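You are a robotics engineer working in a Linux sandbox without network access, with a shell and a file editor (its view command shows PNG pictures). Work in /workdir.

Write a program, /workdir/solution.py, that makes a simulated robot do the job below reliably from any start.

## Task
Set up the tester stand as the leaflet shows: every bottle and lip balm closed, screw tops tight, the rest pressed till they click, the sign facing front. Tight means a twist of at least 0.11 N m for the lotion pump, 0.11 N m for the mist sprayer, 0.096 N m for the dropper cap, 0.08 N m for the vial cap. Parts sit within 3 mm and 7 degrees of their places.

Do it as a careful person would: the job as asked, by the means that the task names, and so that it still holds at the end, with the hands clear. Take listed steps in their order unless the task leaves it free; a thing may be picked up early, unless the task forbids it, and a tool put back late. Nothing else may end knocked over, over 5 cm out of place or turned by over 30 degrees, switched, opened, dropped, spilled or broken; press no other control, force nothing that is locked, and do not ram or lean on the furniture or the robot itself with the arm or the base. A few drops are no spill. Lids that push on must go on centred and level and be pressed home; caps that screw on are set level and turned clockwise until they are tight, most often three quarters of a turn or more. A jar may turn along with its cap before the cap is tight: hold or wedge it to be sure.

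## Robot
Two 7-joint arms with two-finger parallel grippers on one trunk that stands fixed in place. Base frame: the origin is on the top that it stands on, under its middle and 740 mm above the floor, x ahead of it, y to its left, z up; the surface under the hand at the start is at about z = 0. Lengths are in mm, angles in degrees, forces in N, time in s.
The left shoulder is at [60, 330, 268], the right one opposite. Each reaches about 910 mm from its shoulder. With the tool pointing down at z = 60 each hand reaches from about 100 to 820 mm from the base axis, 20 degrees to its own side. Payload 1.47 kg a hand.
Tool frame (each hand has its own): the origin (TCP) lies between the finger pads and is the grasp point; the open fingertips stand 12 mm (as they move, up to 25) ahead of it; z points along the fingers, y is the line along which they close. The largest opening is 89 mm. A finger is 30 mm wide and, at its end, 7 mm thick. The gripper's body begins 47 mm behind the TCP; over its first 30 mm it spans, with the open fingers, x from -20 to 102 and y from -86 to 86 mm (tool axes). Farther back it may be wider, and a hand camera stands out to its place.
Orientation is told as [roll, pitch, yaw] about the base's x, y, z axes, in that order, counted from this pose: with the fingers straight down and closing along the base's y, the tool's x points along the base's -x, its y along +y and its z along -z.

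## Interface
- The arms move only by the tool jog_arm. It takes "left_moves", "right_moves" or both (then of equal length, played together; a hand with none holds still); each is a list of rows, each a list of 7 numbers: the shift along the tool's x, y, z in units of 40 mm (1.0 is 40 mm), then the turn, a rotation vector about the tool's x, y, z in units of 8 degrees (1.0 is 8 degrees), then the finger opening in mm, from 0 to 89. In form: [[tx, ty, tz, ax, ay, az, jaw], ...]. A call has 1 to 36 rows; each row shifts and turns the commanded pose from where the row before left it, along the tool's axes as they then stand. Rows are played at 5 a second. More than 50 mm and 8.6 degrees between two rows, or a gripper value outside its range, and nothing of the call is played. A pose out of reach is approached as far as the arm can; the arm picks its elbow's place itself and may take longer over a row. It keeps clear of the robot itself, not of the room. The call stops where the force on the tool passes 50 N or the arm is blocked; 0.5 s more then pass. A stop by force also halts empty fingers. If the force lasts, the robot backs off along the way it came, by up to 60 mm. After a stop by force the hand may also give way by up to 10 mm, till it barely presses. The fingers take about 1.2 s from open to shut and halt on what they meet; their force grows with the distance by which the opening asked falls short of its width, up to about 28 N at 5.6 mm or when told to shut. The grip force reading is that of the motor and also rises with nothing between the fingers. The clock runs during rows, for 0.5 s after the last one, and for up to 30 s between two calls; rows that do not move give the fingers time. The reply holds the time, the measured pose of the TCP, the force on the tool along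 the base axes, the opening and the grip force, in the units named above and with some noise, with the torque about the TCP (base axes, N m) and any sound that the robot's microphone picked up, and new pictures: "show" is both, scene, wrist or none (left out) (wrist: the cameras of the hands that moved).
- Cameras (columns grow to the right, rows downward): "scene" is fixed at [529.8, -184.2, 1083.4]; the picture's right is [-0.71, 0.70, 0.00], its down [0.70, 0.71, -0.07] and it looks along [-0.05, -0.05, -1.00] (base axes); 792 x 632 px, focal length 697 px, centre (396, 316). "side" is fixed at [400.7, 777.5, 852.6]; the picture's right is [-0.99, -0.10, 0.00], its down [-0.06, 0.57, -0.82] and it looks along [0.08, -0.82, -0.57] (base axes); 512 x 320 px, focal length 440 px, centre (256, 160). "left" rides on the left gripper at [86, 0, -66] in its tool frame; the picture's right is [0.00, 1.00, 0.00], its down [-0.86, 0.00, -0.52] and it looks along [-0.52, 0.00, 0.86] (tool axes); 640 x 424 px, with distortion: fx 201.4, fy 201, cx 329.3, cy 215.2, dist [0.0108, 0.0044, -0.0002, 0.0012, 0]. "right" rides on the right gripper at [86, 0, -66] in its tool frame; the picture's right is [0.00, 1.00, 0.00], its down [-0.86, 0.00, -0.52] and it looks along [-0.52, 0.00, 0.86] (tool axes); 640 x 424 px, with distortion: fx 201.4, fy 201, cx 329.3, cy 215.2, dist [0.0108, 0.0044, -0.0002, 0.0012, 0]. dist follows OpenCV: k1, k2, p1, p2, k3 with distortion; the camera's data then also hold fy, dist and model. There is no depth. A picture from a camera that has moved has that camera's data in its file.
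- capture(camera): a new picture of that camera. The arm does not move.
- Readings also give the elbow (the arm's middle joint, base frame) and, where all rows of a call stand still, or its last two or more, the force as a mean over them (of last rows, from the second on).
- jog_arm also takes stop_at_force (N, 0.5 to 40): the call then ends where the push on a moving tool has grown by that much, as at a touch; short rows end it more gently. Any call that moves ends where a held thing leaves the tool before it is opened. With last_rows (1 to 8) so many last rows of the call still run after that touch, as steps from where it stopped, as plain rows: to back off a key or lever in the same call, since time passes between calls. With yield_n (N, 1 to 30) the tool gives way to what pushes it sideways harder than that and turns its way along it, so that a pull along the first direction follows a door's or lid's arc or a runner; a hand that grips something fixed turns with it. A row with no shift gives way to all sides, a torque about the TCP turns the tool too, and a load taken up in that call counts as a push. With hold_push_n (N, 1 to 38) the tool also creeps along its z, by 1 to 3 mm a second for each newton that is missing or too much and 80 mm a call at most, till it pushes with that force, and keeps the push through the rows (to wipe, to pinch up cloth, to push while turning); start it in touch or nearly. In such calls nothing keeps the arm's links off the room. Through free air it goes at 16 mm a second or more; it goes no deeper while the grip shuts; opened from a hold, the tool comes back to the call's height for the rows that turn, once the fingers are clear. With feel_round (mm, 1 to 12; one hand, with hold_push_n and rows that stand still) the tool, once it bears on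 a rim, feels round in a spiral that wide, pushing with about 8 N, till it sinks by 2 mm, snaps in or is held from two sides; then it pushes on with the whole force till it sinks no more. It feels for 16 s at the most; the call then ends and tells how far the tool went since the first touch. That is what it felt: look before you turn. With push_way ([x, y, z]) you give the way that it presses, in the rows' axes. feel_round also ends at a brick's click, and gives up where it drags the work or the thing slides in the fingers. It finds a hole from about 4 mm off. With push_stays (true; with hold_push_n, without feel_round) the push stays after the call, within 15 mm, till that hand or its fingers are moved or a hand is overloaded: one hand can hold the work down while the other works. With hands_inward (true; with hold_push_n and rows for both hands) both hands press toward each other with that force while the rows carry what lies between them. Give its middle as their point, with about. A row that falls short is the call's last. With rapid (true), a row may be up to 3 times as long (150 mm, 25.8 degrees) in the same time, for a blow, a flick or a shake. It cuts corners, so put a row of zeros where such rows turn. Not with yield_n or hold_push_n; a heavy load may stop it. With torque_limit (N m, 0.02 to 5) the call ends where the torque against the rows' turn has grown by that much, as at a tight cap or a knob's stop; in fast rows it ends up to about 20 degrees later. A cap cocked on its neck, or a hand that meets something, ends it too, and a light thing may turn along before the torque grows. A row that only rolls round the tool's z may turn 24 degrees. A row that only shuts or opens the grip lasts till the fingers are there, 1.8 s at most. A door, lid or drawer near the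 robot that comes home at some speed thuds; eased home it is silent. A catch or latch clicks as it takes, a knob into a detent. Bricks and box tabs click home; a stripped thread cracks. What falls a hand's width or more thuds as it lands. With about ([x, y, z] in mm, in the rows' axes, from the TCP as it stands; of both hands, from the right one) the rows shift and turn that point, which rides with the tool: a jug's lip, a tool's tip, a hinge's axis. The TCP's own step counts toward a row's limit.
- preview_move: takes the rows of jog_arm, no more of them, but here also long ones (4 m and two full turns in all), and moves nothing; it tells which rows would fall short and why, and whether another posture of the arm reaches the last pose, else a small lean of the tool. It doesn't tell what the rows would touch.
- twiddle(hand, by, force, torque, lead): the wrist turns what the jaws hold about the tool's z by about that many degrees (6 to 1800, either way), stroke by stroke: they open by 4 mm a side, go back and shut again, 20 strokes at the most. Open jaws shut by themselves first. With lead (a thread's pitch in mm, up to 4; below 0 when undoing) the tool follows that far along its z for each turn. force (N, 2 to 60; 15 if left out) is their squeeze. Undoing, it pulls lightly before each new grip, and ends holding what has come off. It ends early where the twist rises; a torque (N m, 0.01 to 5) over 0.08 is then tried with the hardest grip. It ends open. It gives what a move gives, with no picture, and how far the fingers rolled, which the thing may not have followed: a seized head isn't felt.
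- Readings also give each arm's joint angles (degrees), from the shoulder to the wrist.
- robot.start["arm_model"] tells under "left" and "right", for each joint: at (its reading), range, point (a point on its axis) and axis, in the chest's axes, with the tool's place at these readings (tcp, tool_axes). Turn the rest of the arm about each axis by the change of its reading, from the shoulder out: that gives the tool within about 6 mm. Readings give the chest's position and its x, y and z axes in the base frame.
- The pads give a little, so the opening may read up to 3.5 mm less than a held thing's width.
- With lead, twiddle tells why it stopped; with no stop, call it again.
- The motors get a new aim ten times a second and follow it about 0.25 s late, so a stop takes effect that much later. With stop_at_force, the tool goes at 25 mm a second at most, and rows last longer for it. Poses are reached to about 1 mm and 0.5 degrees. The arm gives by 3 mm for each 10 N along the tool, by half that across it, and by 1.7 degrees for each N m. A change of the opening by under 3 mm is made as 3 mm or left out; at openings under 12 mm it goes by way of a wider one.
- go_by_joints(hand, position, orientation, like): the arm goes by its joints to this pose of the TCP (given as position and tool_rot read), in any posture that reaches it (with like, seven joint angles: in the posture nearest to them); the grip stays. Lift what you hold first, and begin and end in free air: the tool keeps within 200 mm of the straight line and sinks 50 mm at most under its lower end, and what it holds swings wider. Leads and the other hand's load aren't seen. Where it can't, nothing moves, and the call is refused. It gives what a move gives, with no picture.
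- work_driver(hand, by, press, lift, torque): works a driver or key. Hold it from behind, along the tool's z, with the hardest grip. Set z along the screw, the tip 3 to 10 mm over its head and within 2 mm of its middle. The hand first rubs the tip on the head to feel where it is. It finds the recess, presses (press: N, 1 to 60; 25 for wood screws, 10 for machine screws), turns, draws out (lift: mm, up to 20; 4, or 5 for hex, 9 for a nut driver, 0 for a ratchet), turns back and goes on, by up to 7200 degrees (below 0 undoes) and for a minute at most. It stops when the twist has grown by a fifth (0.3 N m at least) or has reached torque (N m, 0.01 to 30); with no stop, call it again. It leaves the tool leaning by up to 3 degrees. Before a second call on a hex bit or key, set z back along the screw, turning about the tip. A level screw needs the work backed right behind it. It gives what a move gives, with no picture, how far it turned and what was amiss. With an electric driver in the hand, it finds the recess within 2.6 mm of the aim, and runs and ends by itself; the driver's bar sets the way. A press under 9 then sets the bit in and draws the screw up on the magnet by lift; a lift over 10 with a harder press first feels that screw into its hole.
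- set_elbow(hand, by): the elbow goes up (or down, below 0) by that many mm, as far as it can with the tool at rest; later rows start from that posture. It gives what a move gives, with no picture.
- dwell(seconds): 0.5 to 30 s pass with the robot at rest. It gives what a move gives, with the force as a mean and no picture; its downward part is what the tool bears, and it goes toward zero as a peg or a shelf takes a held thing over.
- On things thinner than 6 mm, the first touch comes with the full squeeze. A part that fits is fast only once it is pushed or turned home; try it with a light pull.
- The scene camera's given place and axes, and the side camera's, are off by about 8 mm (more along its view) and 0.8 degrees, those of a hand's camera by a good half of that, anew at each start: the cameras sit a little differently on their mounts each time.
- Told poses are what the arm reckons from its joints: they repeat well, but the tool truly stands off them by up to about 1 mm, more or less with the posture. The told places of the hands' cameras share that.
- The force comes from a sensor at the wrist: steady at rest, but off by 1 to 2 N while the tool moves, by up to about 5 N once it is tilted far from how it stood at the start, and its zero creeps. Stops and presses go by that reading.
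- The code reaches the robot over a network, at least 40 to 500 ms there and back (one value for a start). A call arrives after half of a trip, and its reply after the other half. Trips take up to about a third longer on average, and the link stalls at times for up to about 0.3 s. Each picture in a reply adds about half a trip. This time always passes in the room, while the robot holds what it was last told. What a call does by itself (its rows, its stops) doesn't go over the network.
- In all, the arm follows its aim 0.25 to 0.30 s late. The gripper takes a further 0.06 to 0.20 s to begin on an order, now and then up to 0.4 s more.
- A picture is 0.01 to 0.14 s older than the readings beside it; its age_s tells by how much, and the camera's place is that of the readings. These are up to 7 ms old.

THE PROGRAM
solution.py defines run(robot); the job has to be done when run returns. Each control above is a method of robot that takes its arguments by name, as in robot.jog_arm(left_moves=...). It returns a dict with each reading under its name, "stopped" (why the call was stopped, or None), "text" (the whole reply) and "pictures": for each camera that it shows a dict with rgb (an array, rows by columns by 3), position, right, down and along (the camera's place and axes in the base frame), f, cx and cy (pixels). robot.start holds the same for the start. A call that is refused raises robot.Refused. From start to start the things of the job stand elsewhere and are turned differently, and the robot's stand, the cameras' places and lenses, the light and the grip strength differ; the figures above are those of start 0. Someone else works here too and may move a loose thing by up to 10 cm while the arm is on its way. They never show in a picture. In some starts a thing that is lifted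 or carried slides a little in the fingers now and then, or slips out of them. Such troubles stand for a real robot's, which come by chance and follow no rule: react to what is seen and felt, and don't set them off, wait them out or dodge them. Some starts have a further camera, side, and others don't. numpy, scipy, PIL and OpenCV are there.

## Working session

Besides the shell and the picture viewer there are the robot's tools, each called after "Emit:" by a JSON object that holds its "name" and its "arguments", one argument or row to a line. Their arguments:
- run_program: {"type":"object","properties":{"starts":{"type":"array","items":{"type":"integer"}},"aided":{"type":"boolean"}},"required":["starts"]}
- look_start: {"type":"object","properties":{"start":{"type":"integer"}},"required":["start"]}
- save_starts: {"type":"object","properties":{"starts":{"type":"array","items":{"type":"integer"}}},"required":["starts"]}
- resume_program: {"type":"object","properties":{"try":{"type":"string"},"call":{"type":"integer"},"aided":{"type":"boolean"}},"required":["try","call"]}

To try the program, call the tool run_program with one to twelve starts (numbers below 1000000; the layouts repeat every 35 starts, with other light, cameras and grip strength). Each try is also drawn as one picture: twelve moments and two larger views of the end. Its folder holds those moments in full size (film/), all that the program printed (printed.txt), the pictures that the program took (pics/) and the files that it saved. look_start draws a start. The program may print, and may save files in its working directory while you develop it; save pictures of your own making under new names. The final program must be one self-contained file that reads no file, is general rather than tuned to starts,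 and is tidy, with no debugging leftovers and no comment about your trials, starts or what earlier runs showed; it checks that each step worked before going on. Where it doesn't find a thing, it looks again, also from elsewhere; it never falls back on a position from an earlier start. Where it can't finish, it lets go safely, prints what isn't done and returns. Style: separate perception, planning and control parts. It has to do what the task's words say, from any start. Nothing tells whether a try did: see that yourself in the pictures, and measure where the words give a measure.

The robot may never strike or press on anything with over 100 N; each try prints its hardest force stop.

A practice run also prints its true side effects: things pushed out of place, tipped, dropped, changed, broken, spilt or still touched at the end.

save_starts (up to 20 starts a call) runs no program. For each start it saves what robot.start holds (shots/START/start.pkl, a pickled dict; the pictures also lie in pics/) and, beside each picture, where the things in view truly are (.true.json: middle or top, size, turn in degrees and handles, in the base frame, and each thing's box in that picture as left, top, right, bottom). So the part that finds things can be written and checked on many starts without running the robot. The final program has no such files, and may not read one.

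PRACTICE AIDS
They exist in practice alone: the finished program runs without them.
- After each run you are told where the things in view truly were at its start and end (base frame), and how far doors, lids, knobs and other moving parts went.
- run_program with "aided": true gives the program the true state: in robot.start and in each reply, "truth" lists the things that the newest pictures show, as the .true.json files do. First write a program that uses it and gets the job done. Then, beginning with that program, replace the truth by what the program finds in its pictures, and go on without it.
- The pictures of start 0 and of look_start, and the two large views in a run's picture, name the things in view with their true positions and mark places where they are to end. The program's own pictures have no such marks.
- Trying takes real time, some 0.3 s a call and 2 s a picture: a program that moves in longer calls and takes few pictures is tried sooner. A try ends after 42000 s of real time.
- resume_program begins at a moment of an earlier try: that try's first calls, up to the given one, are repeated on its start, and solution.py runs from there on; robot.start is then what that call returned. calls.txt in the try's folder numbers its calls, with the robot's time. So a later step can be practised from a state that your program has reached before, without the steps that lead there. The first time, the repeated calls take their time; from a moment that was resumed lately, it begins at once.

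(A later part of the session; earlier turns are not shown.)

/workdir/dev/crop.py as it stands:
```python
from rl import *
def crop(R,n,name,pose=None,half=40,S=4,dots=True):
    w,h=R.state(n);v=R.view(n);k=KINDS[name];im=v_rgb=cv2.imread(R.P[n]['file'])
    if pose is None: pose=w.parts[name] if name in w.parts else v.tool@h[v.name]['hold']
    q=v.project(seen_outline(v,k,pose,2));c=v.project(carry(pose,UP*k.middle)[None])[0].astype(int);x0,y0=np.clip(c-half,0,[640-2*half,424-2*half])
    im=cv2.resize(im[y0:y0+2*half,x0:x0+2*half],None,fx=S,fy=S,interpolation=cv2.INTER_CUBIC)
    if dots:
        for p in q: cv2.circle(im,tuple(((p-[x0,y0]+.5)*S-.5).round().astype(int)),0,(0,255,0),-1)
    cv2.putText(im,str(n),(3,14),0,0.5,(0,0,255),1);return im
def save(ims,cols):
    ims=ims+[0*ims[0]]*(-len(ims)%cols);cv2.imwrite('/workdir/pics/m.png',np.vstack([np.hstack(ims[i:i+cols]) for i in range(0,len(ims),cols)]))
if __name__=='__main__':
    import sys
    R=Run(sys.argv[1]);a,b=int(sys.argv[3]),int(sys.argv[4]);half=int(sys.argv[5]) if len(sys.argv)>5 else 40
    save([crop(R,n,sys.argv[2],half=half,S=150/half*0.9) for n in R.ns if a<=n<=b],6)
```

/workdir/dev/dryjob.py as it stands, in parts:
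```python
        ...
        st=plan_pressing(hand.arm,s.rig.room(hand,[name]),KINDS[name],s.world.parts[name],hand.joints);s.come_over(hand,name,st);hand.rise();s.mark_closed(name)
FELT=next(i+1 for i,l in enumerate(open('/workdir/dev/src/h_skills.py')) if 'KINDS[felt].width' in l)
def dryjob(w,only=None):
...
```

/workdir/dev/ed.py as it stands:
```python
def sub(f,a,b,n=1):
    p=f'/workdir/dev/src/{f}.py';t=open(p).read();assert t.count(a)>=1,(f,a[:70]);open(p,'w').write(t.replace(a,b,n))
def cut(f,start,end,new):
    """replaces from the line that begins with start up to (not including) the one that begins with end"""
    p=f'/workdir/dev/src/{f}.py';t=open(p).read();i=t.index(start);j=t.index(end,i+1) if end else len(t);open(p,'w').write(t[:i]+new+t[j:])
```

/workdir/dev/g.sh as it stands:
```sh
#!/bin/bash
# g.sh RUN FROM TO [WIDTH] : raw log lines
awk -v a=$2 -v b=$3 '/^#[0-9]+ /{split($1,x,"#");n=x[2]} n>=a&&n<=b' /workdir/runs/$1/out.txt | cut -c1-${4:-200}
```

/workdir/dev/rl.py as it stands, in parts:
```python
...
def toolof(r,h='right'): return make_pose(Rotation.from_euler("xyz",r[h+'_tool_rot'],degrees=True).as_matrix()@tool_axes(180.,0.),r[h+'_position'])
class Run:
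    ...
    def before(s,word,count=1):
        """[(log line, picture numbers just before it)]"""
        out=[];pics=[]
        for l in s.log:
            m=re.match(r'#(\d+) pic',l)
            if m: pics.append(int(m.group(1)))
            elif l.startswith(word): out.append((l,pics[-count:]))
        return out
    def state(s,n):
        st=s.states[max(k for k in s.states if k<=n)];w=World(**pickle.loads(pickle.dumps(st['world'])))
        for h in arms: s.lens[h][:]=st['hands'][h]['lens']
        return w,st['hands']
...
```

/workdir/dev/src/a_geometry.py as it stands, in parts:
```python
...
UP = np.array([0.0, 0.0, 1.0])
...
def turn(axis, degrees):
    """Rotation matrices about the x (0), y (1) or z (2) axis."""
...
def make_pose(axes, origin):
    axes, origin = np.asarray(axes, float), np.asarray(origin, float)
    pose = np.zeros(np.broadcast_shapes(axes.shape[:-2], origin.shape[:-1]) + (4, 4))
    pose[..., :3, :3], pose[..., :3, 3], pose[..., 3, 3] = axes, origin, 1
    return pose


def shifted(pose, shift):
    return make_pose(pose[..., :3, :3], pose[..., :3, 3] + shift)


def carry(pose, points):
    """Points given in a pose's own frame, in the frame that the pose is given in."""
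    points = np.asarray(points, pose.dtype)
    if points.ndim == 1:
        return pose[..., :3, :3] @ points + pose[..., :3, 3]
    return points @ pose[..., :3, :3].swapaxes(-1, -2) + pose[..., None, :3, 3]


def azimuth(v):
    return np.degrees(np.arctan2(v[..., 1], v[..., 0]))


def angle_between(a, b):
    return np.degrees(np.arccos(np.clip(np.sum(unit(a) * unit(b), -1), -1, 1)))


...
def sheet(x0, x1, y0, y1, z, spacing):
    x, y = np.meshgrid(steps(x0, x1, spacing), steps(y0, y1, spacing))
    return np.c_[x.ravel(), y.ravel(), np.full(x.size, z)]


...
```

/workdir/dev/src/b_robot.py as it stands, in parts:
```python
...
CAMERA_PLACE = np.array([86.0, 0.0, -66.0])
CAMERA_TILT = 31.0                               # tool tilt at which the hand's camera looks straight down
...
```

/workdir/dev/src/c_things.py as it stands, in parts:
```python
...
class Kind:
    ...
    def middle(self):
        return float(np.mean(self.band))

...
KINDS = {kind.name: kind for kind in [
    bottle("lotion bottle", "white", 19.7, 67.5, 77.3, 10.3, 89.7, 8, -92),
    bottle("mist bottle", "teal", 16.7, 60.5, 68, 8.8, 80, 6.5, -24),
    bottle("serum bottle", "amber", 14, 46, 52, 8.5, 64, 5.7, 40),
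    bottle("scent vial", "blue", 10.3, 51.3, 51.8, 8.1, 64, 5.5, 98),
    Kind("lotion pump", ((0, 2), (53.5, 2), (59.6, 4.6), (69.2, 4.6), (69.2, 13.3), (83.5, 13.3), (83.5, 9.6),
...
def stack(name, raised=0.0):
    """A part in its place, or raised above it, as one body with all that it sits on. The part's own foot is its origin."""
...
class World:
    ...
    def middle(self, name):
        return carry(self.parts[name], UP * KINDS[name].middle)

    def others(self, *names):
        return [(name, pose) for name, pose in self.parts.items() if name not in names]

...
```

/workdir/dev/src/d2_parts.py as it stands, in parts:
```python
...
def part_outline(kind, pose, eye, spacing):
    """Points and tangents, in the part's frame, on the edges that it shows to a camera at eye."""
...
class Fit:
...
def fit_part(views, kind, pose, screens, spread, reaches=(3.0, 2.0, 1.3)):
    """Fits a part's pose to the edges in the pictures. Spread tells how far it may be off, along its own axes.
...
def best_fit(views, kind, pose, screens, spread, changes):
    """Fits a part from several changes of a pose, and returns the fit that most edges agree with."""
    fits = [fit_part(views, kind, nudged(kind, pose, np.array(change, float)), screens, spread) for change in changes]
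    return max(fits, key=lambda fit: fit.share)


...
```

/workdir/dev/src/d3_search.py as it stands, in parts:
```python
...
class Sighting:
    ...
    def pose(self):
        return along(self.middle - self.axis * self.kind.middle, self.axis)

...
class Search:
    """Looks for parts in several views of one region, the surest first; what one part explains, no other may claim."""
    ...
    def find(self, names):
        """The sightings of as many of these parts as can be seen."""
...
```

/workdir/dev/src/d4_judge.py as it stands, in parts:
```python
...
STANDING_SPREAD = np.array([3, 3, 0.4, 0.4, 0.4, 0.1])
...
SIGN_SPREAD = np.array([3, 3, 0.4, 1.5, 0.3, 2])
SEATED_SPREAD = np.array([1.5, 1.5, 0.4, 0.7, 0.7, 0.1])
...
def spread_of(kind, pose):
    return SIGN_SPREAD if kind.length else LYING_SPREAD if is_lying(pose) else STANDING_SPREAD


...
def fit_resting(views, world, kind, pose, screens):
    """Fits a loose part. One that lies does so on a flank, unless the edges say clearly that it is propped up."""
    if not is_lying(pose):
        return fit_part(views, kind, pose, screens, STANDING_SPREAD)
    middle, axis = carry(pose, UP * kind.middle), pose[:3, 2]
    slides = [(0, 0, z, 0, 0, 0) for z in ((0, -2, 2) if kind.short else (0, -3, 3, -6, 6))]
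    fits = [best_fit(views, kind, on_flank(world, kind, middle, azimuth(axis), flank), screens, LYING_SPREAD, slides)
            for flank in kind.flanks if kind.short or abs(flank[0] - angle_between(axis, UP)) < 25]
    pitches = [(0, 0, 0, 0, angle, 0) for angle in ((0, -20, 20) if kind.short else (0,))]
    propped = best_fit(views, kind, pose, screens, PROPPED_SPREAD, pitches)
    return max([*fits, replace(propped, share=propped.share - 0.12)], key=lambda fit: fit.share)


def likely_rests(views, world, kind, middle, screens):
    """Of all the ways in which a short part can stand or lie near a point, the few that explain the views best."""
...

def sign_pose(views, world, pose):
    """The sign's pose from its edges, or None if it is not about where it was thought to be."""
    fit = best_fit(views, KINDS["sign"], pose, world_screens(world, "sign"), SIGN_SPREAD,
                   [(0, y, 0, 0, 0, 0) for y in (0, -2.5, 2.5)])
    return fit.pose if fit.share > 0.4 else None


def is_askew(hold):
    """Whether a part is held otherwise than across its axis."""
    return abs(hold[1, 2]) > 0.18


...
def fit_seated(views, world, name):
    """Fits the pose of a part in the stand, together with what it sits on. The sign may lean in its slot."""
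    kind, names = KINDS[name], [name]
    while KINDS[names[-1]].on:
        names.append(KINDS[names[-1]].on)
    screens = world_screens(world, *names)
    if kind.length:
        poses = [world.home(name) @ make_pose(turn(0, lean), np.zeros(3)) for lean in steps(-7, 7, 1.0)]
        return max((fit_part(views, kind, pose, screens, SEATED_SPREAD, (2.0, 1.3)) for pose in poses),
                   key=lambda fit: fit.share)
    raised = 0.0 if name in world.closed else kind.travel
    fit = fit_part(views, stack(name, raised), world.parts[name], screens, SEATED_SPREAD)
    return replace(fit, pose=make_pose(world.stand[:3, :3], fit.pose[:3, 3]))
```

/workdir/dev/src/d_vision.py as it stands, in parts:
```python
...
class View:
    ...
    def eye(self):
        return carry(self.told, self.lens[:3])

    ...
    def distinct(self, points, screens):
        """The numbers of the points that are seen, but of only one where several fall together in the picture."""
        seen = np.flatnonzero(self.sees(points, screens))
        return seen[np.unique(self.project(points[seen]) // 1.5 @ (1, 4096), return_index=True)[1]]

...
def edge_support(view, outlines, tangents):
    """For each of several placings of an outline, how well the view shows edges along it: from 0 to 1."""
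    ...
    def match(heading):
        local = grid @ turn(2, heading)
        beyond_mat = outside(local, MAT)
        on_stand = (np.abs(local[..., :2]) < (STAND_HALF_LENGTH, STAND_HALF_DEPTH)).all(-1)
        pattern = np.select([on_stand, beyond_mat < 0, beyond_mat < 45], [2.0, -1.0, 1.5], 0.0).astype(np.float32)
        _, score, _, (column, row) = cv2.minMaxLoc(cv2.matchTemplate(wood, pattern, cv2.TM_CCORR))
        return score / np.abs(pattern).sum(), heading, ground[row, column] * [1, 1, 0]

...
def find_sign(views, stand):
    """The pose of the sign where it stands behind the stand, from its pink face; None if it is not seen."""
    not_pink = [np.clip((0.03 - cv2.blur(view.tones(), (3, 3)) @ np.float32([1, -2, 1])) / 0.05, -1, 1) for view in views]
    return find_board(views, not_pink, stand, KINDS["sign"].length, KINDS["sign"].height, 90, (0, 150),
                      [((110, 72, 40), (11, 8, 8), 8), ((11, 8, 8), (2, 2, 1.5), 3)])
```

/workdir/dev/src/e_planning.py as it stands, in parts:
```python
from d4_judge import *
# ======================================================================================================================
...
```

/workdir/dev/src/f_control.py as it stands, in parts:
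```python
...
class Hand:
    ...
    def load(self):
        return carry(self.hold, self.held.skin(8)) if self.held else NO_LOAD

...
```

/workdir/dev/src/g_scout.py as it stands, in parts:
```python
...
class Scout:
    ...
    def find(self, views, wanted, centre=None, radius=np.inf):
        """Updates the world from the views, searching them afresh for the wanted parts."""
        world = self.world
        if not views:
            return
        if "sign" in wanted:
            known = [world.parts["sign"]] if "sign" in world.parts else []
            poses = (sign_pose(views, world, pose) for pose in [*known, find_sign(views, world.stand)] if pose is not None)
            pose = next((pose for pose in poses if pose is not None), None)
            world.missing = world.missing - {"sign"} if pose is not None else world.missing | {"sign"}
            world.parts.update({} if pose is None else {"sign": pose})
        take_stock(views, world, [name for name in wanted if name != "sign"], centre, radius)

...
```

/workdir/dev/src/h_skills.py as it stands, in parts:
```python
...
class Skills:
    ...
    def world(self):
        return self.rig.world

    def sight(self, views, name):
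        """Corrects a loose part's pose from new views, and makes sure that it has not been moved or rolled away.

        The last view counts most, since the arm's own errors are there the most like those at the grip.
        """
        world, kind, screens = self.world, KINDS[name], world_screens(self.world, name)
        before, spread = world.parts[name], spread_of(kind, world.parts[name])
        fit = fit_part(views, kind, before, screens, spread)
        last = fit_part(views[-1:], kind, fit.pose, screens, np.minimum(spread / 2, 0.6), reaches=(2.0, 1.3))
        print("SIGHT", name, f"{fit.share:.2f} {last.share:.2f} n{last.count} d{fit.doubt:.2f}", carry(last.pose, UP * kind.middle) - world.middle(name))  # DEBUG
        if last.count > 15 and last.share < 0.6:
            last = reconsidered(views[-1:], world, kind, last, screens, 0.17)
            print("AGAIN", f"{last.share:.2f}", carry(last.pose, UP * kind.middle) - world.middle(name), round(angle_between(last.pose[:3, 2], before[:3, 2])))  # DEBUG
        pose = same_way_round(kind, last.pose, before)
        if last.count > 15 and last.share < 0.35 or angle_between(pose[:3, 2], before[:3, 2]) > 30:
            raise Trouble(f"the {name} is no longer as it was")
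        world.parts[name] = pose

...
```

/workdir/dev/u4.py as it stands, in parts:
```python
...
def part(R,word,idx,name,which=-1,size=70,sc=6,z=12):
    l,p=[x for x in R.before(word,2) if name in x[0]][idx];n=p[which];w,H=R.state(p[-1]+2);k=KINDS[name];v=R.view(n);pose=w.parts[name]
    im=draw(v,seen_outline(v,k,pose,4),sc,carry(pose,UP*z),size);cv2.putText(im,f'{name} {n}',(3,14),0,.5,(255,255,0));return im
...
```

```bash
cd /workdir/dev; cat > age.py <<'E'
from rl import *
import sys
for run in sys.argv[1:]:
    R=Run(run);last=None;rows=[]
    for l in R.log:
        m=re.match(r'#(\d+) (\d+)s ([RL]) (\w+).*p\[([^\]]*)\]',l)
        if m: last=(m.group(4)[:3],np.array(m.group(5).split(','),float),m.group(3))
        m=re.match(r'#(\d+) pic right',l)
        if m and last and last[2]=='R':
            n=int(m.group(1));p=R.P[n];T=toolof(p['reading']);rows.append((n,last[0],np.linalg.norm(np.array(p['position'])-carry(T,CAMERA_PLACE)),angle_between(np.array(p['along']),T[:3,:3]@turn(1,-CAMERA_TILT)[:,2])))
    for k in ('go_','jog'):
        d=np.array([r[2] for r in rows if r[1]==k]);a=np.array([r[3] for r in rows if r[1]==k])
        print(run,k,len(d),np.percentile(d,[50,90,100]).round(2),np.percentile(a,[50,90,100]).round(2),end=' | ')
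    print([(r[0],round(float(r[2]),1),round(float(r[3]),2)) for r in rows if run=='033_start10' and r[0] in (261,263,750,753,756,928)])
E
python age.py 033_start10 033_start0 033_start14 033_start15 033_start18 033_start19; sed -n 1,175p src/d_vision.py
```

```text
033_start10 go_ 138 [0.6 1.1 1.9] [0.1 0.2 0.4] | 033_start10 jog 134 [0.8 1.1 1.5] [0.1 0.2 0.3] | [(261, 0.7, 0.15), (263, 0.5, 0.18), (750, 0.5, 0.22), (753, 0.9, 0.17), (756, 1.1, 0.11), (928, 0.6, 0.16)]
033_start0 go_ 169 [0.6 1.2 3.3] [0.1 0.2 0.5] | 033_start0 jog 115 [0.6 0.9 1.6] [0.1 0.2 0.4] | []
033_start14 go_ 103 [0.6 0.9 1.8] [0.1 0.2 0.4] | 033_start14 jog 118 [0.6 0.9 1.3] [0.1 0.2 0.3] | []
033_start15 go_ 122 [0.6 0.9 1.4] [0.1 0.2 0.4] | 033_start15 jog 124 [0.5 1.  1.3] [0.2 0.2 0.3] | []
033_start18 go_ 125 [0.6 1.  2.1] [0.2 0.2 0.4] | 033_start18 jog 130 [0.7 1.1 1.8] [0.2 0.2 0.3] | []
033_start19 go_ 127 [0.6 1.  2.1] [0.2 0.3 0.6] | 033_start19 jog 131 [0.7 1.1 1.7] [0.2 0.2 0.4] | []
from c_things import *
# ======================================================================================================================
# PERCEPTION: pictures, what hides what, and edges
# ======================================================================================================================

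LENS_SPREAD = np.array([5, 5, 9, 0.7, 0.7, 0.7, 0.7, 2, 2, 0.5])     # shift, turn, focal length %, centre, distortion %
FAINTEST_EDGE = 0.2


@dataclass
class Screens:
    """Things that block the view: boxes as (pose, low corner, high corner) and rods as (end, end, radius)."""

    boxes: list = field(default_factory=list)
    rods: list = field(default_factory=list)

    def __add__(self, other):
        return Screens(self.boxes + other.boxes, self.rods + other.rods)

    def hide(self, eye, points):
        """Which of the points cannot be seen from the eye."""
        sight = (points - eye).astype(np.float32)
        hidden = np.zeros(len(points), bool)
        for pose, low, high in self.boxes:
            start, pace = (eye - pose[:3, 3]) @ pose[:3, :3], 1 / (pose[:3, :3].T.astype(np.float32) @ sight.T + 1e-9)
            a, b = (np.float32(corner - start)[:, None] * pace for corner in (low, high))
            hidden |= np.maximum(np.minimum(a, b).max(0), 0) < np.minimum(np.maximum(a, b).min(0), 1)
        square = np.sum(sight ** 2, 1)
        for a, b, radius in self.rods:
            axis, length = unit(b - a).astype(np.float32), np.linalg.norm(b - a)
            start = (eye - a).astype(np.float32)
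            rise, level = sight @ axis + 1e-9, start @ axis
            across = start - level * axis
            flat = square - rise ** 2 + 1e-6
            closest = -(sight @ across) / flat
            half = np.sqrt(np.maximum(closest ** 2 - (across @ across - radius ** 2) / flat, 0))
            ends = -level / rise, (length - level) / rise
            hidden |= (np.maximum(np.maximum(closest - half, np.minimum(*ends)), 0)
                       < np.minimum(np.minimum(closest + half, np.maximum(*ends)), 1))
        return hidden


def hand_screens(tool, opening):
    tip, inner = fingertip(opening), opening / 2
    boxes = [(tool, (-26, -56, -140), (26, 56, -43))]
    for side in (tool, tool @ upright(np.zeros(3), 180.0)):
        boxes += [(side, (-17.5, inner - 0.7, tip - 60), (17.5, inner + 8.5, tip + 1.5)),
                  (side, (-10, inner, tip - 45), (10, inner + 15, tip - 6)),
                  (side, (-16, inner, -90), (16, inner + 24, tip - 38)),
                  (side, (-16, inner, -90), (16, 57 + 0.42 * opening, tip - 50))]
    return Screens(boxes)


def arm_screens(arm, joints, with_hand):
    balls = np.vstack([arm.shoulder * [1, 1, 0], arm.balls(joints)[:None if with_hand else arm.WRIST_BALL]])
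    return Screens(rods=[(a - 40 * unit(b - a), b + 40 * unit(b - a), 62) for a, b in zip(balls, balls[1:])])


def post_screens(world, margin):
    return Screens(rods=[(*carry(world.stand, [(x, y, 0), (x, y, top + margin)]), radius + margin)
                         for x, y, radius, _, top in POSTS])


def bench_screens(world, margin=-0.5, posts=True):
    """The stand and what stands fixed around it; by default a little smaller, so that its own edges count as seen."""
    x, y = STAND_HALF_LENGTH + margin, STAND_HALF_DEPTH + margin
    boxes = [(world.stand, (-x, -y, 0), (x, y, LOW_TOP + margin)),
             (world.stand, (-x, STAND_STEP - margin, 0), (x, y, HIGH_TOP + margin))]
    if world.leaflet is not None:
        board = world.leaflet @ make_pose(turn(0, LEAFLET_SLOPE), np.zeros(3))
        boxes.append((board, (-LEAFLET_WIDTH / 2 - 8, -8, -12), (LEAFLET_WIDTH / 2 + 8, LEAFLET_HEIGHT + 8, 10)))
        boxes.append((world.leaflet, (-LEAFLET_WIDTH / 2 - 8, -8, -1), (LEAFLET_WIDTH / 2 + 8, 300, 3)))
    feet = [(foot, foot + UP * 20, 70) for foot in SHOULDER * [(1, 1, 0), (1, -1, 0)]]
    fixed = Screens(boxes, feet + [(np.zeros(3), UP * 800, 75)])
    return fixed + post_screens(world, margin) if posts else fixed


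class View:
    """A picture with its camera. The lens holds corrections to the camera's data and is shared by its pictures.

    tool and opening tell how the hand stood, if the camera rides on one.
    """

    def __init__(self, picture, lens, screens, tool=None, opening=0.0):
        self.rgb = np.ascontiguousarray(picture["rgb"], np.uint8)
        self.lens, self.screens, self.tool, self.opening = lens, screens, tool, opening
        left, _, right = np.linalg.svd(np.transpose([picture["right"], picture["down"], picture["along"]]))
        self.told = make_pose(left @ right, picture["position"])
        self.focal = np.array([picture["f"], picture.get("fy", picture["f"])])
        self.centre = np.array([picture["cx"], picture["cy"]])
        self.distortion = np.array(picture.get("dist", np.zeros(5)), float)

    def in_tool_frame(self):
        """The same picture, with the camera's place given in the frame of the hand that it rides on."""
        view = copy(self)
        view.told, view.screens = np.linalg.inv(self.tool) @ self.told, hand_screens(np.eye(4), self.opening)
        return view

    @property
    def eye(self):
        return carry(self.told, self.lens[:3])

    def project(self, points):
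        """Pixel places of points; far outside the picture for what lies behind or beside the camera."""
        axes = self.told[:3, :3] @ cv2.Rodrigues(np.radians(self.lens[3:6]))[0]
        local = (points - self.eye.astype(points.dtype)) @ axes.astype(points.dtype)
        depth = np.maximum(local[..., 2], 1e-3)
        x, y = (local[..., 0] / depth).clip(-2.5, 2.5), (local[..., 1] / depth).clip(-2.5, 2.5)
        k1, k2, p1, p2, k3 = self.distortion.tolist()
        r = x * x + y * y
        gain = 1 + r * (k1 + float(self.lens[9]) / 100 + r * (k2 + r * k3))
        (fx, fy), (cx, cy) = (self.focal * (1 + self.lens[6] / 100)).tolist(), (self.centre + self.lens[7:9]).tolist()
        return np.stack([(x * gain + 2 * p1 * x * y + p2 * (r + 2 * x * x)) * fx + cx,
                         (y * gain + p1 * (r + 2 * y * y) + 2 * p2 * x * y) * fy + cy], -1)

    def rays(self, pixels):
        """Directions in which the camera sees these pixels."""
        axes = self.told[:3, :3] @ cv2.Rodrigues(np.radians(self.lens[3:6]))[0]
        flat = bent = (pixels - self.centre - self.lens[7:9]) / (self.focal * (1 + self.lens[6] / 100))
        for _ in range(3):
            r = np.sum(flat ** 2, -1, keepdims=True)
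            flat = bent / (1 + r * (self.distortion[0] + r * self.distortion[1]))
        return unit(flat @ axes[:, :2].T + axes[:, 2])

    def frames(self, pixels):
        rows, columns = self.rgb.shape[:2]
        return (pixels > 3).all(-1) & (pixels[..., 0] < columns - 4) & (pixels[..., 1] < rows - 4)

    def sees(self, points, screens=None):
        seen = self.frames(self.project(points))
        seen[seen] = ~(self.screens + (screens or Screens())).hide(self.eye, points[seen])
        return seen

    def distinct(self, points, screens):
        """The numbers of the points that are seen, but of only one where several fall together in the picture."""
        seen = np.flatnonzero(self.sees(points, screens))
        return seen[np.unique(self.project(points[seen]) // 1.5 @ (1, 4096), return_index=True)[1]]

    @cached_property
    def slopes(self):
        """How fast the colours change down the picture, and across it."""
        image = cv2.GaussianBlur(np.sqrt(self.rgb + np.float32(20)), (0, 0), 0.8)
        return [cv2.Sobel(image, cv2.CV_32F, k, 1 - k) / 8 for k in (0, 1)]

    def tones(self):
        """Logarithms of the colours, in which light and shade only add a constant."""
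        return np.log(self.rgb.astype(np.float32) + 12)


def sample(image, pixels, smooth=cv2.INTER_LINEAR):
    flat = pixels.reshape(-1, 2).astype(np.float32)
    padded = np.resize(flat, (len(flat) // 1024 + 1, 1024, 2)) if len(flat) else np.zeros((1, 1024, 2), np.float32)
    values = cv2.remap(image, padded, None, smooth, borderMode=cv2.BORDER_REPLICATE)
    return values.reshape(-1, *image.shape[2:])[:len(flat)].reshape(pixels.shape[:-1] + image.shape[2:])


def warmth(view):
    """How much each pixel looks like bare wood, from -1 (grey or cold) to 1."""
    tones = cv2.blur(view.tones(), (3, 3))
    return np.clip((tones[..., 0] - tones[..., 2] - 0.36) / 0.12, -1, 1)


def find_edges(view, points, tangents, reach):
    """Looks across an outline, up to reach pixels each way, for the picture's edges.

    Returns for each point the pixel found, the normal of the outline there and the strength of the edge.
    """
    pixels = view.project(points)
    normals = unit(view.project(points + 0.2 * tangents) - pixels)[:, ::-1] * [-1, 1]
    offsets = np.arange(-reach - 1.0, reach + 1.01, 0.5)
    lines = pixels[:, None] + normals[:, None] * offsets[:, None]
    sideways = normals[:, None, ::-1] * [-0.8, 0.8]
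    image = view.rgb.astype(np.float32)
    colours = sum(sample(image, lines + k * sideways, cv2.INTER_CUBIC) for k in (-2, -1, 0, 1, 2)) / 5
    colours = np.sqrt(np.maximum(colours, 0) + 20)
```

```bash
cd /workdir/dev; sed -n 1,53p harness.py | cut -c1-220; python - <<'E'
from rl import *
for run in ('033_start10','033_start0'):
    R=Run(run)
    d=np.array([carry(np.linalg.inv(toolof(p['reading'])),np.array(p['position'])) for p in R.P.values() if p['name']=='right'])
    print(d.mean(0).round(2),d.std(0).round(2))
p=R.P[R.ns[20]];print({k:v for k,v in p.items() if k not in('reading',)})
E
sed -n 175,262p src/d_vision.py
```

```text
"""Development only: logs every robot call and keeps the pictures."""
import sys,time,pickle,re,os,json,numpy as np
sys.path.insert(0,'/workdir/dev/src')
np.set_printoptions(precision=1,suppress=True,linewidth=220)
def f(v,n=1): return '['+','.join(f'{x:.{n}f}' for x in v)+']'
class Logged:
    def __init__(s,robot,quiet=True):
        s._r=robot;s.job=None;s.start=robot.start;s.Refused=robot.Refused;s.n=0;s.t0=time.time();s.last=robot.start
        s.out=open('out.txt','w',buffering=1);s.pk=open('pics.pkl','wb');s.real=sys.stdout
        if quiet: sys.stdout=s.out
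        pickle.dump(('start',{k:v for k,v in robot.start.items() if k!='pictures'}),s.pk)
        for c,p in robot.start.get('pictures',{}).items(): s.keep(c,p)
    def keep(s,c,p):
        pickle.dump(('pic',s.n,c,{k:v for k,v in p.items() if k!='rgb'},{k:v for k,v in s.last.items() if k.startswith(('left_','right_','truth'))}),s.pk);s.pk.flush()
    def __getattr__(s,name):
        fn=getattr(s._r,name)
        def call(**kw):
            s.n+=1
            try: r=fn(**kw)
            except s._r.Refused as e:
                print(f'#{s.n} {name} REFUSED',e,str(kw)[:400],file=s.out);raise
            if 'left_position' in r: s.last=r
            if 'truth' in r: s.last=dict(s.last,truth=r['truth'])
            for c,p in (r.get('pictures') or {}).items(): s.keep(c,p)
            if s.job and name in('capture','go_by_joints'):
                j=s.job;w=j.rig.world
                pickle.dump(('state',s.n,dict(world=w and dict(vars(w)),hands={h.side:dict(lens=h.lens,held=h.held and h.held.name,hold=h.hold,jaw=h.jaw,rise_to=h.rise_to) for h in j.rig.hands})),s.pk)
            if name=='capture': print(f'#{s.n} pic {kw["camera"]}',file=s.out);return r
            if name=='preview_move': return r
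            hs=[kw['hand']] if 'hand' in kw else [h for h in('left','right') if h+'_moves' in kw] or ['right']
            o={k:v for k,v in kw.items() if k not in('hand','left_moves','right_moves','position','orientation','like')}
            for h in hs:
                ex=[l for l in r['text'].split('\n') if l.strip() and not l.startswith(('t:','left_','right_','chest')) and 'joints allow a turn' not in l and not l.startswith(('hardest press','stops so far'))]
                ex=' | '.join(ex);ex=ex.replace('the force on the tool changed by as much as was asked','touch');ex=re.sub(r"; the commanded pose[^|]*","",ex);ex=re.sub(r"stopped in row (\d+) \(\w+ hand\):",r"STOP\1",ex)
                rows=kw.get(h+'_moves');dq=f" dq{np.abs(np.array(kw['like'])-r[h+'_joint angles']).max():.0f} q{f(r[h+'_joint angles'],0)}" if 'like' in kw else ''
                print(f"#{s.n} {r['t']:.0f}s {h[0].upper()} {'jog%d'%len(rows) if rows else name[:7]}{dq} {o or ''} p{f(r[h+'_position'])} r{f(r[h+'_tool_rot'],0)} F{f(r[h+'_contact_force'])} M{f(r[h+'_moment'],3)} w{r[h
            return r
        return call
def load(run):
    """pictures of a run: list of dicts with rgb, n, name, reading"""
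    import cv2,glob
    d=sorted(glob.glob(f'/workdir/runs/{run}*'))[0] if not run.startswith('/') else run
    out=[];fh=open(d+'/pics.pkl','rb');files=sorted(glob.glob(d+'/pics/*.png'),key=lambda x:int(x.split('/')[-1].split('_')[0]))
    by={}
    for x in files: by.setdefault(x.split('_')[-1][:-4],[]).append(x)
    while True:
        try: e=pickle.load(fh)
        except EOFError: break
        if e[0]=='pic':
            _,n,c,p,r=e;p.update(n=n,name=c,reading=r,file=by[c].pop(0));p['rgb']=cv2.imread(p['file'])[:,:,::-1].copy();out.append(p)
    return out

def restore(job,G):
[ 86.4  -0.1 -66.1] [0.4 0.4 0.3]
[ 86.3   0.1 -65.9] [0.4 0.4 0.3]
{'position': array([ 487.9, -438.3,  280.7]), 'right': array([-0.3,  0.9, -0. ]), 'down': array([0.8, 0.3, 0.5]), 'along': array([ 0.5,  0.2, -0.9]), 'f': 201.4, 'cx': 329.3, 'cy': 215.2, 'fy': 201.0, 'dist': array([ 0.,  0., -0.,  0.,  0.]), 'model': 'radial', 'age_s': 0.134, 'n': 58, 'name': 'right', 'file': '/workdir/runs/033_start0/pics/069_right.png'}
    colours = np.sqrt(np.maximum(colours, 0) + 20)
    slope, offsets = np.linalg.norm(colours[:, 2:] - colours[:, :-2], axis=2), offsets[1:-1]
    peaks = (slope[:, 1:-1] >= slope[:, :-2]) & (slope[:, 1:-1] > slope[:, 2:])
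    score = peaks * np.sqrt(slope[:, 1:-1]) * np.exp(-0.5 * (offsets[1:-1] / reach) ** 2)
    rows, best = np.arange(len(points)), score.argmax(1) + 1
    before, peak, after = (slope[rows, best + k] for k in (-1, 0, 1))
    shift = offsets[best] + 0.25 * (before - after) / np.minimum(before - 2 * peak + after, -1e-6)
    return pixels + normals * shift[:, None], normals, peak * (score.max(1) > 0)


def match_edges(view, pose, points, tangents, reach, faintest):
    """Pairs the points of an outline, given in the frame of a pose, with the edges that the view shows near them."""
    pixels, normals, strength = find_edges(view, carry(pose, points), tangents @ pose[:3, :3].T, reach)
    clear = strength > faintest
    return view, points[clear], pixels[clear], normals[clear]


def edge_support(view, outlines, tangents):
    """For each of several placings of an outline, how well the view shows edges along it: from 0 to 1."""
    pixels = view.project(np.float32(outlines))
    middle = outlines[len(outlines) // 2]
    ways = unit(view.project(middle + 0.2 * tangents) - view.project(middle)).astype(np.float32)
    across = sample(view.slopes[0], pixels) * ways[:, :1] - sample(view.slopes[1], pixels) * ways[:, 1:]
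    return np.tanh(2 * np.linalg.norm(across, axis=-1)).mean(1)


def misfit(matches, pose):
    """By how many pixels the matched outline misses its edges at that pose."""
    return np.concatenate([np.zeros(0)] + [np.sum((view.project(carry(pose, points)) - pixels) * normals, 1)
                                           for view, points, pixels, normals in matches])


def circle_outline(centre, radius, count):
    spokes = ring(1.0, 0.0, count)
    return centre + radius * spokes, np.cross(UP, spokes)


def line_outline(a, b, spacing):
    a, b = np.array(a, float), np.array(b, float)
    count = max(int(np.linalg.norm(b - a) / spacing), 2)
    share = (np.arange(count)[:, None] + 0.7) / (count + 0.4)
    return a + share * (b - a), np.tile(unit(b - a), (count, 1))


def rectangle_outline(x0, x1, y0, y1, z, spacing):
    corners = [(x0, y0, z), (x1, y0, z), (x1, y1, z), (x0, y1, z)]
    return joined([line_outline(corners[i - 1], corners[i], spacing) for i in range(4)])


def joined(outlines):
    return tuple(np.concatenate(part) for part in zip(*outlines))


def settle(residuals, start, scale, priors, rounds=3):
    """Robust least squares by Gauss-Newton steps. Returns the values found and their information matrix.

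    residuals(x) are distances in pixels; those well beyond scale count little. priors(x) are plain residuals.
    """
    x = np.array(start, float)
    for _ in range(rounds):
        errors = residuals(x)
        weights = 1 / (1 + (errors / scale) ** 2) / scale

        def stacked(at):
            return np.r_[residuals(at) * weights, priors(at)]

        here = np.r_[errors * weights, priors(x)]
        jacobian = np.transpose([(stacked(x + step) - here) / 1e-3 for step in np.eye(len(x)) * 1e-3])
        information = jacobian.T @ jacobian
        x -= np.linalg.solve(information + 1e-9 * np.eye(len(x)), jacobian.T @ here)
    return x, information


# ======================================================================================================================
# PERCEPTION: the stand, the cameras' own errors and the leaflet
# ======================================================================================================================


def spot_stand(views):
    """The stand's rough pose, from the pattern of wooden stand, grey mat and wooden bench."""
    cell = 6.0
    ground = sheet(-402, 1302, -1200, 600, MAT_TOP, cell)
    total, count = np.zeros(len(ground), np.float32), np.full(len(ground), 0.3, np.float32)
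    for view in views:
        seen = view.sees(ground) & (np.linalg.norm(ground - view.eye, axis=1) < 3 * view.eye[2])
        total[seen] += sample(warmth(view), view.project(ground[seen]))
        count += seen
    ground = ground.reshape(-1, len(np.unique(ground[:, 0])), 3)
```

```bash
cd /workdir/dev; cat src/d2_parts.py; python - <<'E'
import pickle,glob,numpy as np
from rl import *
np.set_printoptions(precision=2)
for d in sorted(glob.glob('/workdir/shots/*/start.pkl'))[:5]:
    s=pickle.load(open(d,'rb'))
    for h in('left','right'):
        p=s['pictures'][h];T=np.linalg.inv(toolof(s,h))@make_pose(np.transpose([p['right'],p['down'],p['along']]),p['position'])
        print(d[15:20],h,T[:3,3],Rotation.from_matrix(T[:3,:3]).as_euler('zyx',degrees=True),end=' ')
    print()
print(CAMERA_PLACE,CAMERA_TILT,np.array(p['right']).tolist(),np.array(p['position']).tolist(),s['right_tool_rot'])
E
```

```text
from d_vision import *
# ======================================================================================================================
# PERCEPTION: the exact pose of a part, from its edges
# ======================================================================================================================

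STOUTNESS_SPREAD = 0.25


def part_screens(kind, pose, shrink=0.0):
    if kind.length:
        return Screens([(pose, (-kind.length / 2 + shrink, -kind.width / 2 + shrink, shrink),
                         (kind.length / 2 - shrink, kind.width / 2 - shrink, kind.height - shrink))])
    return Screens(rods=[(*carry(pose, [UP * (z0 + shrink), UP * (z1 - shrink)]), min(r0, r1) - shrink)
                         for (z0, r0), (z1, r1) in zip(kind.profile, kind.profile[1:]) if z1 - z0 > 1.5])


def part_outline(kind, pose, eye, spacing):
    """Points and tangents, in the part's frame, on the edges that it shows to a camera at eye."""
    eye = carry(np.linalg.inv(pose), eye)
    if kind.length:
        half, face = kind.length / 2, np.sign(eye[1]) * kind.width / 2
        sides = [line_outline((x, face, 14), (x, face, kind.height), 3 * spacing) for x in (-half, half)]
        ends = [line_outline((x, -1, kind.height), (x, 1, kind.height), spacing / 3) for x in (-half, half)]
        return joined([*sides, *ends, rectangle_outline(-half, half, -face, face, kind.height, 3 * spacing)])
    edges = [circle_outline(UP * z, radius, int(2 * np.pi * radius / spacing) + 4) for z, radius in kind.rims]
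    for (z0, r0), (z1, r1) in zip(kind.profile, kind.profile[1:]):
        cosine = (r0 + (r1 - r0) * (eye[2] - z0) / (z1 - z0)) / np.hypot(*eye[:2]) if z1 - z0 > 2 else 1
        if abs(cosine) < 0.98:
            spokes = direction(azimuth(eye) + np.degrees(np.arccos(cosine)) * np.array([-1, 1]))
            edges += [line_outline(spoke * r0 + UP * z0, spoke * r1 + UP * z1, spacing) for spoke in spokes]
    points, tangents = joined(edges)
    shown = ~part_screens(kind, np.eye(4), 0.3).hide(eye, points)
    return points[shown], tangents[shown]


def nudged(kind, pose, change):
    """A part's pose after a shift and a turn (a rotation vector in degrees) about its middle, along its own axes."""
    middle = UP * kind.middle
    axes = cv2.Rodrigues(np.radians(change[3:]))[0]
    return pose @ make_pose(axes, middle + change[:3] - axes @ middle)


@dataclass
class Fit:
    pose: np.ndarray
    share: float                                 # of the edges in view that lie where the pose puts them
    near: float                                  # the share that lies at least close to there
    count: int                                   # of edge points in view
    doubt: float                                 # standard error of the part's middle, mm


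def fit_part(views, kind, pose, screens, spread, reaches=(3.0, 2.0, 1.3)):
    """Fits a part's pose to the edges in the pictures. Spread tells how far it may be off, along its own axes.

    Blur and glare make a part look a little stouter or slimmer; that is fitted too, lest it be taken for distance.
    """
    x, spread = np.zeros(7), np.r_[spread, 0.0 if kind.length else STOUTNESS_SPREAD] + 1e-3

    def residuals(change):
        stouter = [(view, points + change[6] * unit(points * [1, 1, 0]), *edges) for view, points, *edges in matches]
        return misfit(stouter, nudged(kind, pose, change[:6]))

    for reach in reaches:
        now, matches, looked = nudged(kind, pose, x[:6]), [], 0
        for view in views:
            pixel = np.linalg.norm(view.eye - carry(now, UP * kind.middle)) / view.focal[0]
            points, tangents = part_outline(kind, now, view.eye, 2 * pixel)
            seen = view.distinct(carry(now, points), screens)
            matches.append(match_edges(view, now, points[seen], tangents[seen], reach, FAINTEST_EDGE))
            looked += len(seen)
        x, information = settle(residuals, x, 0.4 * reach, lambda change: 2 * change / spread, rounds=2)
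    doubt = 2 * np.sqrt(np.linalg.eigvalsh(np.linalg.inv(information)[:3, :3])[-1])
    share, near = (np.sum(np.abs(residuals(x)) < pixels) / max(looked, 1) for pixels in (0.7, 1.2))
    return Fit(nudged(kind, pose, x[:6]), share, near, looked, doubt)


def best_fit(views, kind, pose, screens, spread, changes):
    """Fits a part from several changes of a pose, and returns the fit that most edges agree with."""
    fits = [fit_part(views, kind, nudged(kind, pose, np.array(change, float)), screens, spread) for change in changes]
    return max(fits, key=lambda fit: fit.share)


def world_screens(world, *without):
    """Everything on the bench but the named parts."""
    return sum((part_screens(KINDS[name], pose) for name, pose in world.others(*without)), bench_screens(world))
0/sta left [ 86.92  -0.5  -65.85] [ 89.9  -31.11  -0.02] 0/sta right [ 86.6   -0.55 -66.  ] [ 89.96 -31.11  -0.  ] 
1/sta left [ 86.8    0.95 -65.7 ] [ 90.1  -31.16   0.07] 1/sta right [ 86.6   0.3 -65.9] [ 90.14 -31.2    0.09] 
10/st left [ 85.8  -0.2 -66.1] [ 89.83 -31.17  -0.11] 10/st right [ 86.    0.3 -66.1] [ 89.91 -31.2   -0.11] 
11/st left [ 87.    0.6 -65.9] [ 90.04 -31.22   0.07] 11/st right [ 86.67   0.35 -65.8 ] [ 90.08 -31.15   0.09] 
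12/st left [ 87.2   -0.65 -65.7 ] [ 90.1  -31.16   0.08] 12/st right [ 86.39  -0.53 -66.15] [ 90.02 -31.15   0.03] 
[ 86.   0. -66.] 31.0 [-0.0015, 1.0, 0.0014] [251.1, -366.6, 408.2] [0.1, -0.1, 0.1]
```

```bash
cd /workdir/dev; python - <<'E'
from rl import *
np.set_printoptions(precision=2)
for run in ('033_start10','033_start0','033_start18'):
    R=Run(run);last=None;kind={}
    for l in R.log:
        m=re.match(r'#(\d+) (\d+)s ([RL]) (\w+)',l)
        if m: last=m.group(4)[:3]
        m=re.match(r'#(\d+) pic right',l)
        if m: kind[int(m.group(1))]=last
    for K in('go_','jog'):
        P=[p for p in R.P.values() if p['name']=='right' and kind[p['n']]==K]
        T=np.array([toolof(p['reading']) for p in P]);c=np.array([p['position'] for p in P])
        A=[];b=[]
        for t,cc in zip(T,c):
            x=(cc-[500,-330,200])/1000;S=np.array([[0,x[2],-x[1]],[-x[2],0,x[0]],[x[1],-x[0],0]])
            A.append(np.c_[t[:3,:3],np.eye(3),S]);b.append(cc-t[:3,3])
        A=np.vstack(A);b=np.concatenate(b);x=np.linalg.lstsq(A,b,rcond=None)[0]
        print(run,K,x,(b-A@x).reshape(-1,3).std(0))
E
./g.sh 033_start10 1 12 130 | head -5; grep -c . ../runs/033_start10/calls.txt; sed -n 20,24p ../runs/033_start10/calls.txt | cut -c1-200
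```

```text
033_start10 go_ [ 86.4    0.01 -66.36   0.37   0.19  -0.36   0.21  -0.21   0.01] [0.21 0.25 0.25]
033_start10 jog [ 86.42   0.03 -66.24   0.37   0.19  -0.22   0.03   0.04  -0.03] [0.23 0.24 0.32]
033_start0 go_ [ 86.46  -0.02 -66.27  -0.21  -0.43  -0.34  -0.22   0.31  -0.22] [0.28 0.35 0.32]
033_start0 jog [ 86.4    0.03 -66.15  -0.2   -0.4   -0.15  -0.18   0.06   0.04] [0.24 0.2  0.31]
033_start18 go_ [ 86.4   -0.02 -66.24  -0.15   0.33  -0.23   0.28  -0.18  -0.03] [0.23 0.3  0.3 ]
033_start18 jog [ 86.42   0.04 -66.21  -0.18   0.38  -0.23  -0.     0.14   0.02] [0.27 0.22 0.33]
#1 4s L go_by_j dq1 q[29,20,14,108,34,50,-100]  p[420.9,-113.0,156.8] r[-0,31,60] F[0.2,0.0,-0.1] M[-0.010,0.020,0.010] w88.8 g0 
#2 pic left
#3 6s L go_by_j dq1 q[17,14,23,115,26,66,-124]  p[356.6,-35.7,157.0] r[-0,31,30] F[0.2,-0.2,-0.6] M[0.030,0.030,0.000] w88.8 g0 
#4 pic left
#5 8s L go_by_j dq1 q[49,41,24,74,4,92,-140]  p[224.2,-183.3,156.8] r[0,31,-30] F[0.2,-0.6,-0.5] M[0.130,0.040,-0.020] w88.8 g0 
1187
20 53.5 s go_by_joints
21 53.6 s capture
22 56.2 s go_by_joints
23 56.2 s capture
24 58.9 s go_by_joints
```

```bash
cd /workdir/dev; cp -r src old/src_033; cat tsight.py | head -40; python - <<'E'
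from ed import *
sub('d2_parts','''def world_screens(world, *without):''','''def fit_around(views, kind, pose, screens, spread, span):
    """Fits a part. Where that leaves many edges unexplained, it tries all level shifts of up to span mm."""
    fit, shifts = fit_part(views, kind, pose, screens, spread), sheet(-span, span, -span, span, 0, 0.6)
    if fit.share > 0.7:
        return fit
    support = np.zeros(len(shifts))
    for view in views:
        points, tangents = part_outline(kind, pose, view.eye, 2.0)
        seen = view.distinct(carry(pose, points), screens)
        if len(seen):
            outlines = carry(pose, points[seen]) + shifts[:, None]
            support += len(seen) * edge_support(view, outlines, tangents[seen] @ pose[:3, :3].T)
    rival = fit_part(views, kind, shifted(pose, shifts[support.argmax()]), screens, spread, (2.0, 1.3))
    return rival if rival.share > fit.share + 0.08 else fit


def world_screens(world, *without):''')
E
cat > tar.py <<'E'
from rl import *
import sys
for run in sys.argv[1:]:
    R=Run(run)
    for l,pics in R.before('SIGHT'):
        a=re.match(r'SIGHT (.*) (\d\.\d\d) (\d\.\d\d)',l);name=a.group(1)
        if float(a.group(3))>0.68: continue
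        n=pics[-1];w,h=R.state(n);k=KINDS[name];v=[R.view(n)];sc=world_screens(w,name);p=w.parts[name]
        f=fit_part(v,k,p,sc,spread_of(k,p));g=fit_around(v,k,p,sc,spread_of(k,p),7)
        if g.share>f.share: print(run[4:],n,name,f'{f.share:.2f} -> {g.share:.2f}',g.pose[:3,3]-p[:3,3])
    for l,pics in R.before('SEATED',2):
        a=re.match(r'SEATED (.*) (\d\.\d\d) n(\d+)',l);name=a.group(1)
        if float(a.group(2))>0.6 or int(a.group(3))<15 or name=='sign': continue
        n=pics[-1];w,h=R.state(n);k=KINDS[name];v=[R.view(m) for m in pics if n-m<3]
        if name not in w.parts: continue
        names=[name]
        while KINDS[names[-1]].on: names.append(KINDS[names[-1]].on)
        sc=world_screens(w,*names);p=w.parts[name];k=stack(name,0 if name in w.closed else k.travel)
        f=fit_part(v,k,p,sc,SEATED_SPREAD);g=fit_around(v,k,p,sc,SEATED_SPREAD,3)
        if g.share>f.share: print(run[4:],n,'seated',name,f'{f.share:.2f} -> {g.share:.2f}',g.pose[:3,3]-p[:3,3],f.pose[:3,3]-p[:3,3])
E
time python tar.py 033_start10 033_start19 033_start15 033_start0 033_start14 033_start16 033_start17 033_start18 033_start20 033_start21
```

```text
from crop import *
ims=[]
for r in sys.argv[1:]:
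    R=Run(r)
    for l,ns in R.before('SIGHT'):
        name,a,b,c=re.match(r'SIGHT (\D+) ([\d.]+) ([\d.]+) n(\d+)',l).groups();k=KINDS[name]
        if float(b)<0.6 and int(c)>15:
            w,_=R.state(ns[0]);V=[R.view(ns[0])];sc=world_screens(w,name);p=w.parts[name];f=fit_part(V,k,p,sc,spread_of(k,p));t=time.process_time();g=reconsidered(V,w,k,f,sc,0.17)
            print(r,name,ns[0],b,f'{f.share:.2f}>{g.share:.2f} turn {angle_between(p[:3,2],g.pose[:3,2]):.0f} {time.process_time()-t:.1f}s')
            if k.short: ims.append(crop(R,ns[0],name,g.pose,half=28,S=3.3))
save(ims,10)
start10 250 mist sprayer 0.57 -> 0.66 [ 1.7 -1.1 -0. ]
start10 282 mist sprayer 0.41 -> 0.60 [ 2.2 -0.3 -0. ]
start10 530 wide cover 0.38 -> 0.76 [ 1.2 -1.7  0. ]
start10 756 pink tube 0.32 -> 0.76 [ 1.7 -2.9 -0. ]
start10 953 pink cap 0.46 -> 0.57 [-1.  -2.1  0. ]
start10 1035 yellow cap 0.61 -> 0.76 [-2.9  1.4 -0. ]
start10 263 seated mist bottle 0.25 -> 0.76 [-3.4 -1.4 -0.1] [0.3 0.  0. ]
start19 1191 sign 0.49 -> 0.90 [8.4 9.5 0. ]
start19 1193 sign 0.30 -> 0.50 [ 8.7  7.  -0. ]
start16 430 seated scent vial 0.41 -> 0.65 [ 0.6 -2.2  0. ] [ 0.2  0.1 -0. ]
start16 443 seated roller insert 0.49 -> 0.78 [ 0.9 -2.2 -0. ] [ 0.1  0.2 -0. ]
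start16 624 seated roller insert 0.41 -> 0.74 [ 0.1 -1.9 -0. ] [-0.1  0.3  0. ]
start17 170 serum bottle 0.12 -> 0.21 [-5.7 -4.5  0. ]
start18 1149 sign 0.57 -> 0.83 [7.2 8.1 0. ]
start18 1151 sign 0.28 -> 0.63 [5.2 5.1 0. ]
start18 1162 sign 0.43 -> 0.84 [6.7 8.3 0. ]
start18 1164 sign 0.33 -> 0.67 [ 3.8  5.7 -0.1]
start20 542 wide cover 0.43 -> 0.73 [ 2.5  0.5 -0.1]
start20 1001 seated yellow tube 0.48 -> 0.84 [ 2.2  0.4 -0.1] [0.3 0.3 0. ]
start21 728 yellow tube 0.46 -> 0.70 [ 0.4 -1.4 -0. ]
start21 632 seated roller insert 0.42 -> 0.76 [-0.5 -1.5 -0. ] [-0.  -0.2  0. ]
real	0m7.194s
user	0m7.043s
sys	0m0.311s
```

```bash
cd /workdir/dev; python - <<'E'
from ed import *
sub('d4_judge','''        return fit_part(views, kind, pose, screens, STANDING_SPREAD)''','''        return fit_around(views, kind, pose, screens, STANDING_SPREAD, 6)''')
sub('d4_judge','''    fit = fit_part(views, stack(name, raised), world.parts[name], screens, SEATED_SPREAD)''','''    fit = fit_around(views, stack(name, raised), world.parts[name], screens, SEATED_SPREAD, 4)''')
sub('h_skills','''        fit = fit_part(views, kind, before, screens, spread)
''','''        fit = fit_around(views, kind, before, screens, spread, 2 if kind.length else 5)
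''')
cut('d4_judge','def sign_pose','def is_askew','''def sign_pose(views, world):
    """The sign's pose from its edges, about where it was thought to be or where its colours show; or None."""
    guesses = [pose for pose in (world.parts.get("sign"), find_sign(views, world.stand)) if pose is not None]
    fits = [best_fit(views, KINDS["sign"], pose, world_screens(world, "sign"), SIGN_SPREAD,
                     [(0, y, 0, 0, 0, 0) for y in (0, -2.5, 2.5)]) for pose in guesses]
    return max([fit for fit in fits if fit.share > 0.4], key=lambda fit: fit.share, default=Fit(None, 0, 0, 0, 0)).pose


''')
cut('g_scout','''            known = [world.parts["sign"]]''','''            world.missing = world.missing - {"sign"}''','''            pose = sign_pose(views, world)
''')
E
grep -n "def find_sign" -A22 src/d_vision.py; cat > tcap.py <<'E'
from rl import *
R=Run('033_start10');name='pink cap';k=KINDS[name]
for pics in ((912,915),(922,925),(932,936),(947,950),(956,959)):
    pics=[n for n in R.ns if pics[0]-1<=n<=pics[1]]
    w,h=R.state(pics[0]);vs=[R.view(n) for n in pics];sc=world_screens(w,name)
    S=Search(vs,w,w.others(name),w.middle(name),60);s=S.find([name])[name]
    f=fit_resting(vs,w,k,s.pose,sc);m=carry(f.pose,UP*k.middle)
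    d=lambda f:f'h{azimuth(f.pose[:3,2]):.0f} t{angle_between(f.pose[:3,2],UP):.0f} {f.share:.2f} {carry(np.linalg.inv(w.stand)@f.pose,UP*8.5)}'
    print(pics,d(f),'|',*[d(fit_resting(vs,w,k,p,sc)) for p in likely_rests(vs,w,k,m,sc)])
E
python tcap.py
```

```text
406:def find_sign(views, stand):
407-    """The pose of the sign where it stands behind the stand, from its pink face; None if it is not seen."""
408-    not_pink = [np.clip((0.03 - cv2.blur(view.tones(), (3, 3)) @ np.float32([1, -2, 1])) / 0.05, -1, 1) for view in views]
409-    return find_board(views, not_pink, stand, KINDS["sign"].length, KINDS["sign"].height, 90, (0, 150),
410-                      [((110, 72, 40), (11, 8, 8), 8), ((11, 8, 8), (2, 2, 1.5), 3)])
[912, 915] h-158 t0 0.47 [ 372.8 -121.     8.4] | h132 t90 0.41 [ 372.7 -121.9    8.6] h1 t0 0.37 [ 372.  -122.     8.5] h-48 t90 0.47 [ 372.5 -120.8    8.6]
[922, 925] h-37 t90 0.49 [ 372.6 -121.7    8.5] | h134 t90 0.56 [ 371.5 -121.2    9. ] h-47 t90 0.52 [ 371.5 -121.4    9. ] h-142 t90 0.41 [ 370.3 -120.     8.6]
[933, 936] h-45 t90 0.47 [ 372.2 -120.7    8.6] | h132 t90 0.49 [ 373.1 -122.3    8.6] h-48 t70 0.51 [ 373.7 -121.2    8.4] h63 t90 0.42 [ 370.2 -127.5    8.8]
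[947, 950] h114 t0 0.52 [ 372.9 -122.1    8.5] | h131 t90 0.46 [ 372.6 -121.4    8.6] h-137 t0 0.43 [ 372.2 -121.4    8.6] h-50 t90 0.47 [ 372.8 -121.3    8.5]
[956, 959] h137 t90 0.56 [ 372.1 -121.4    8.6] | h135 t90 0.54 [ 371.9 -121.4    8.8] h-44 t90 0.51 [ 372.2 -121.3    8.7] h-144 t90 0.42 [ 370.3 -119.6    8.7]
```

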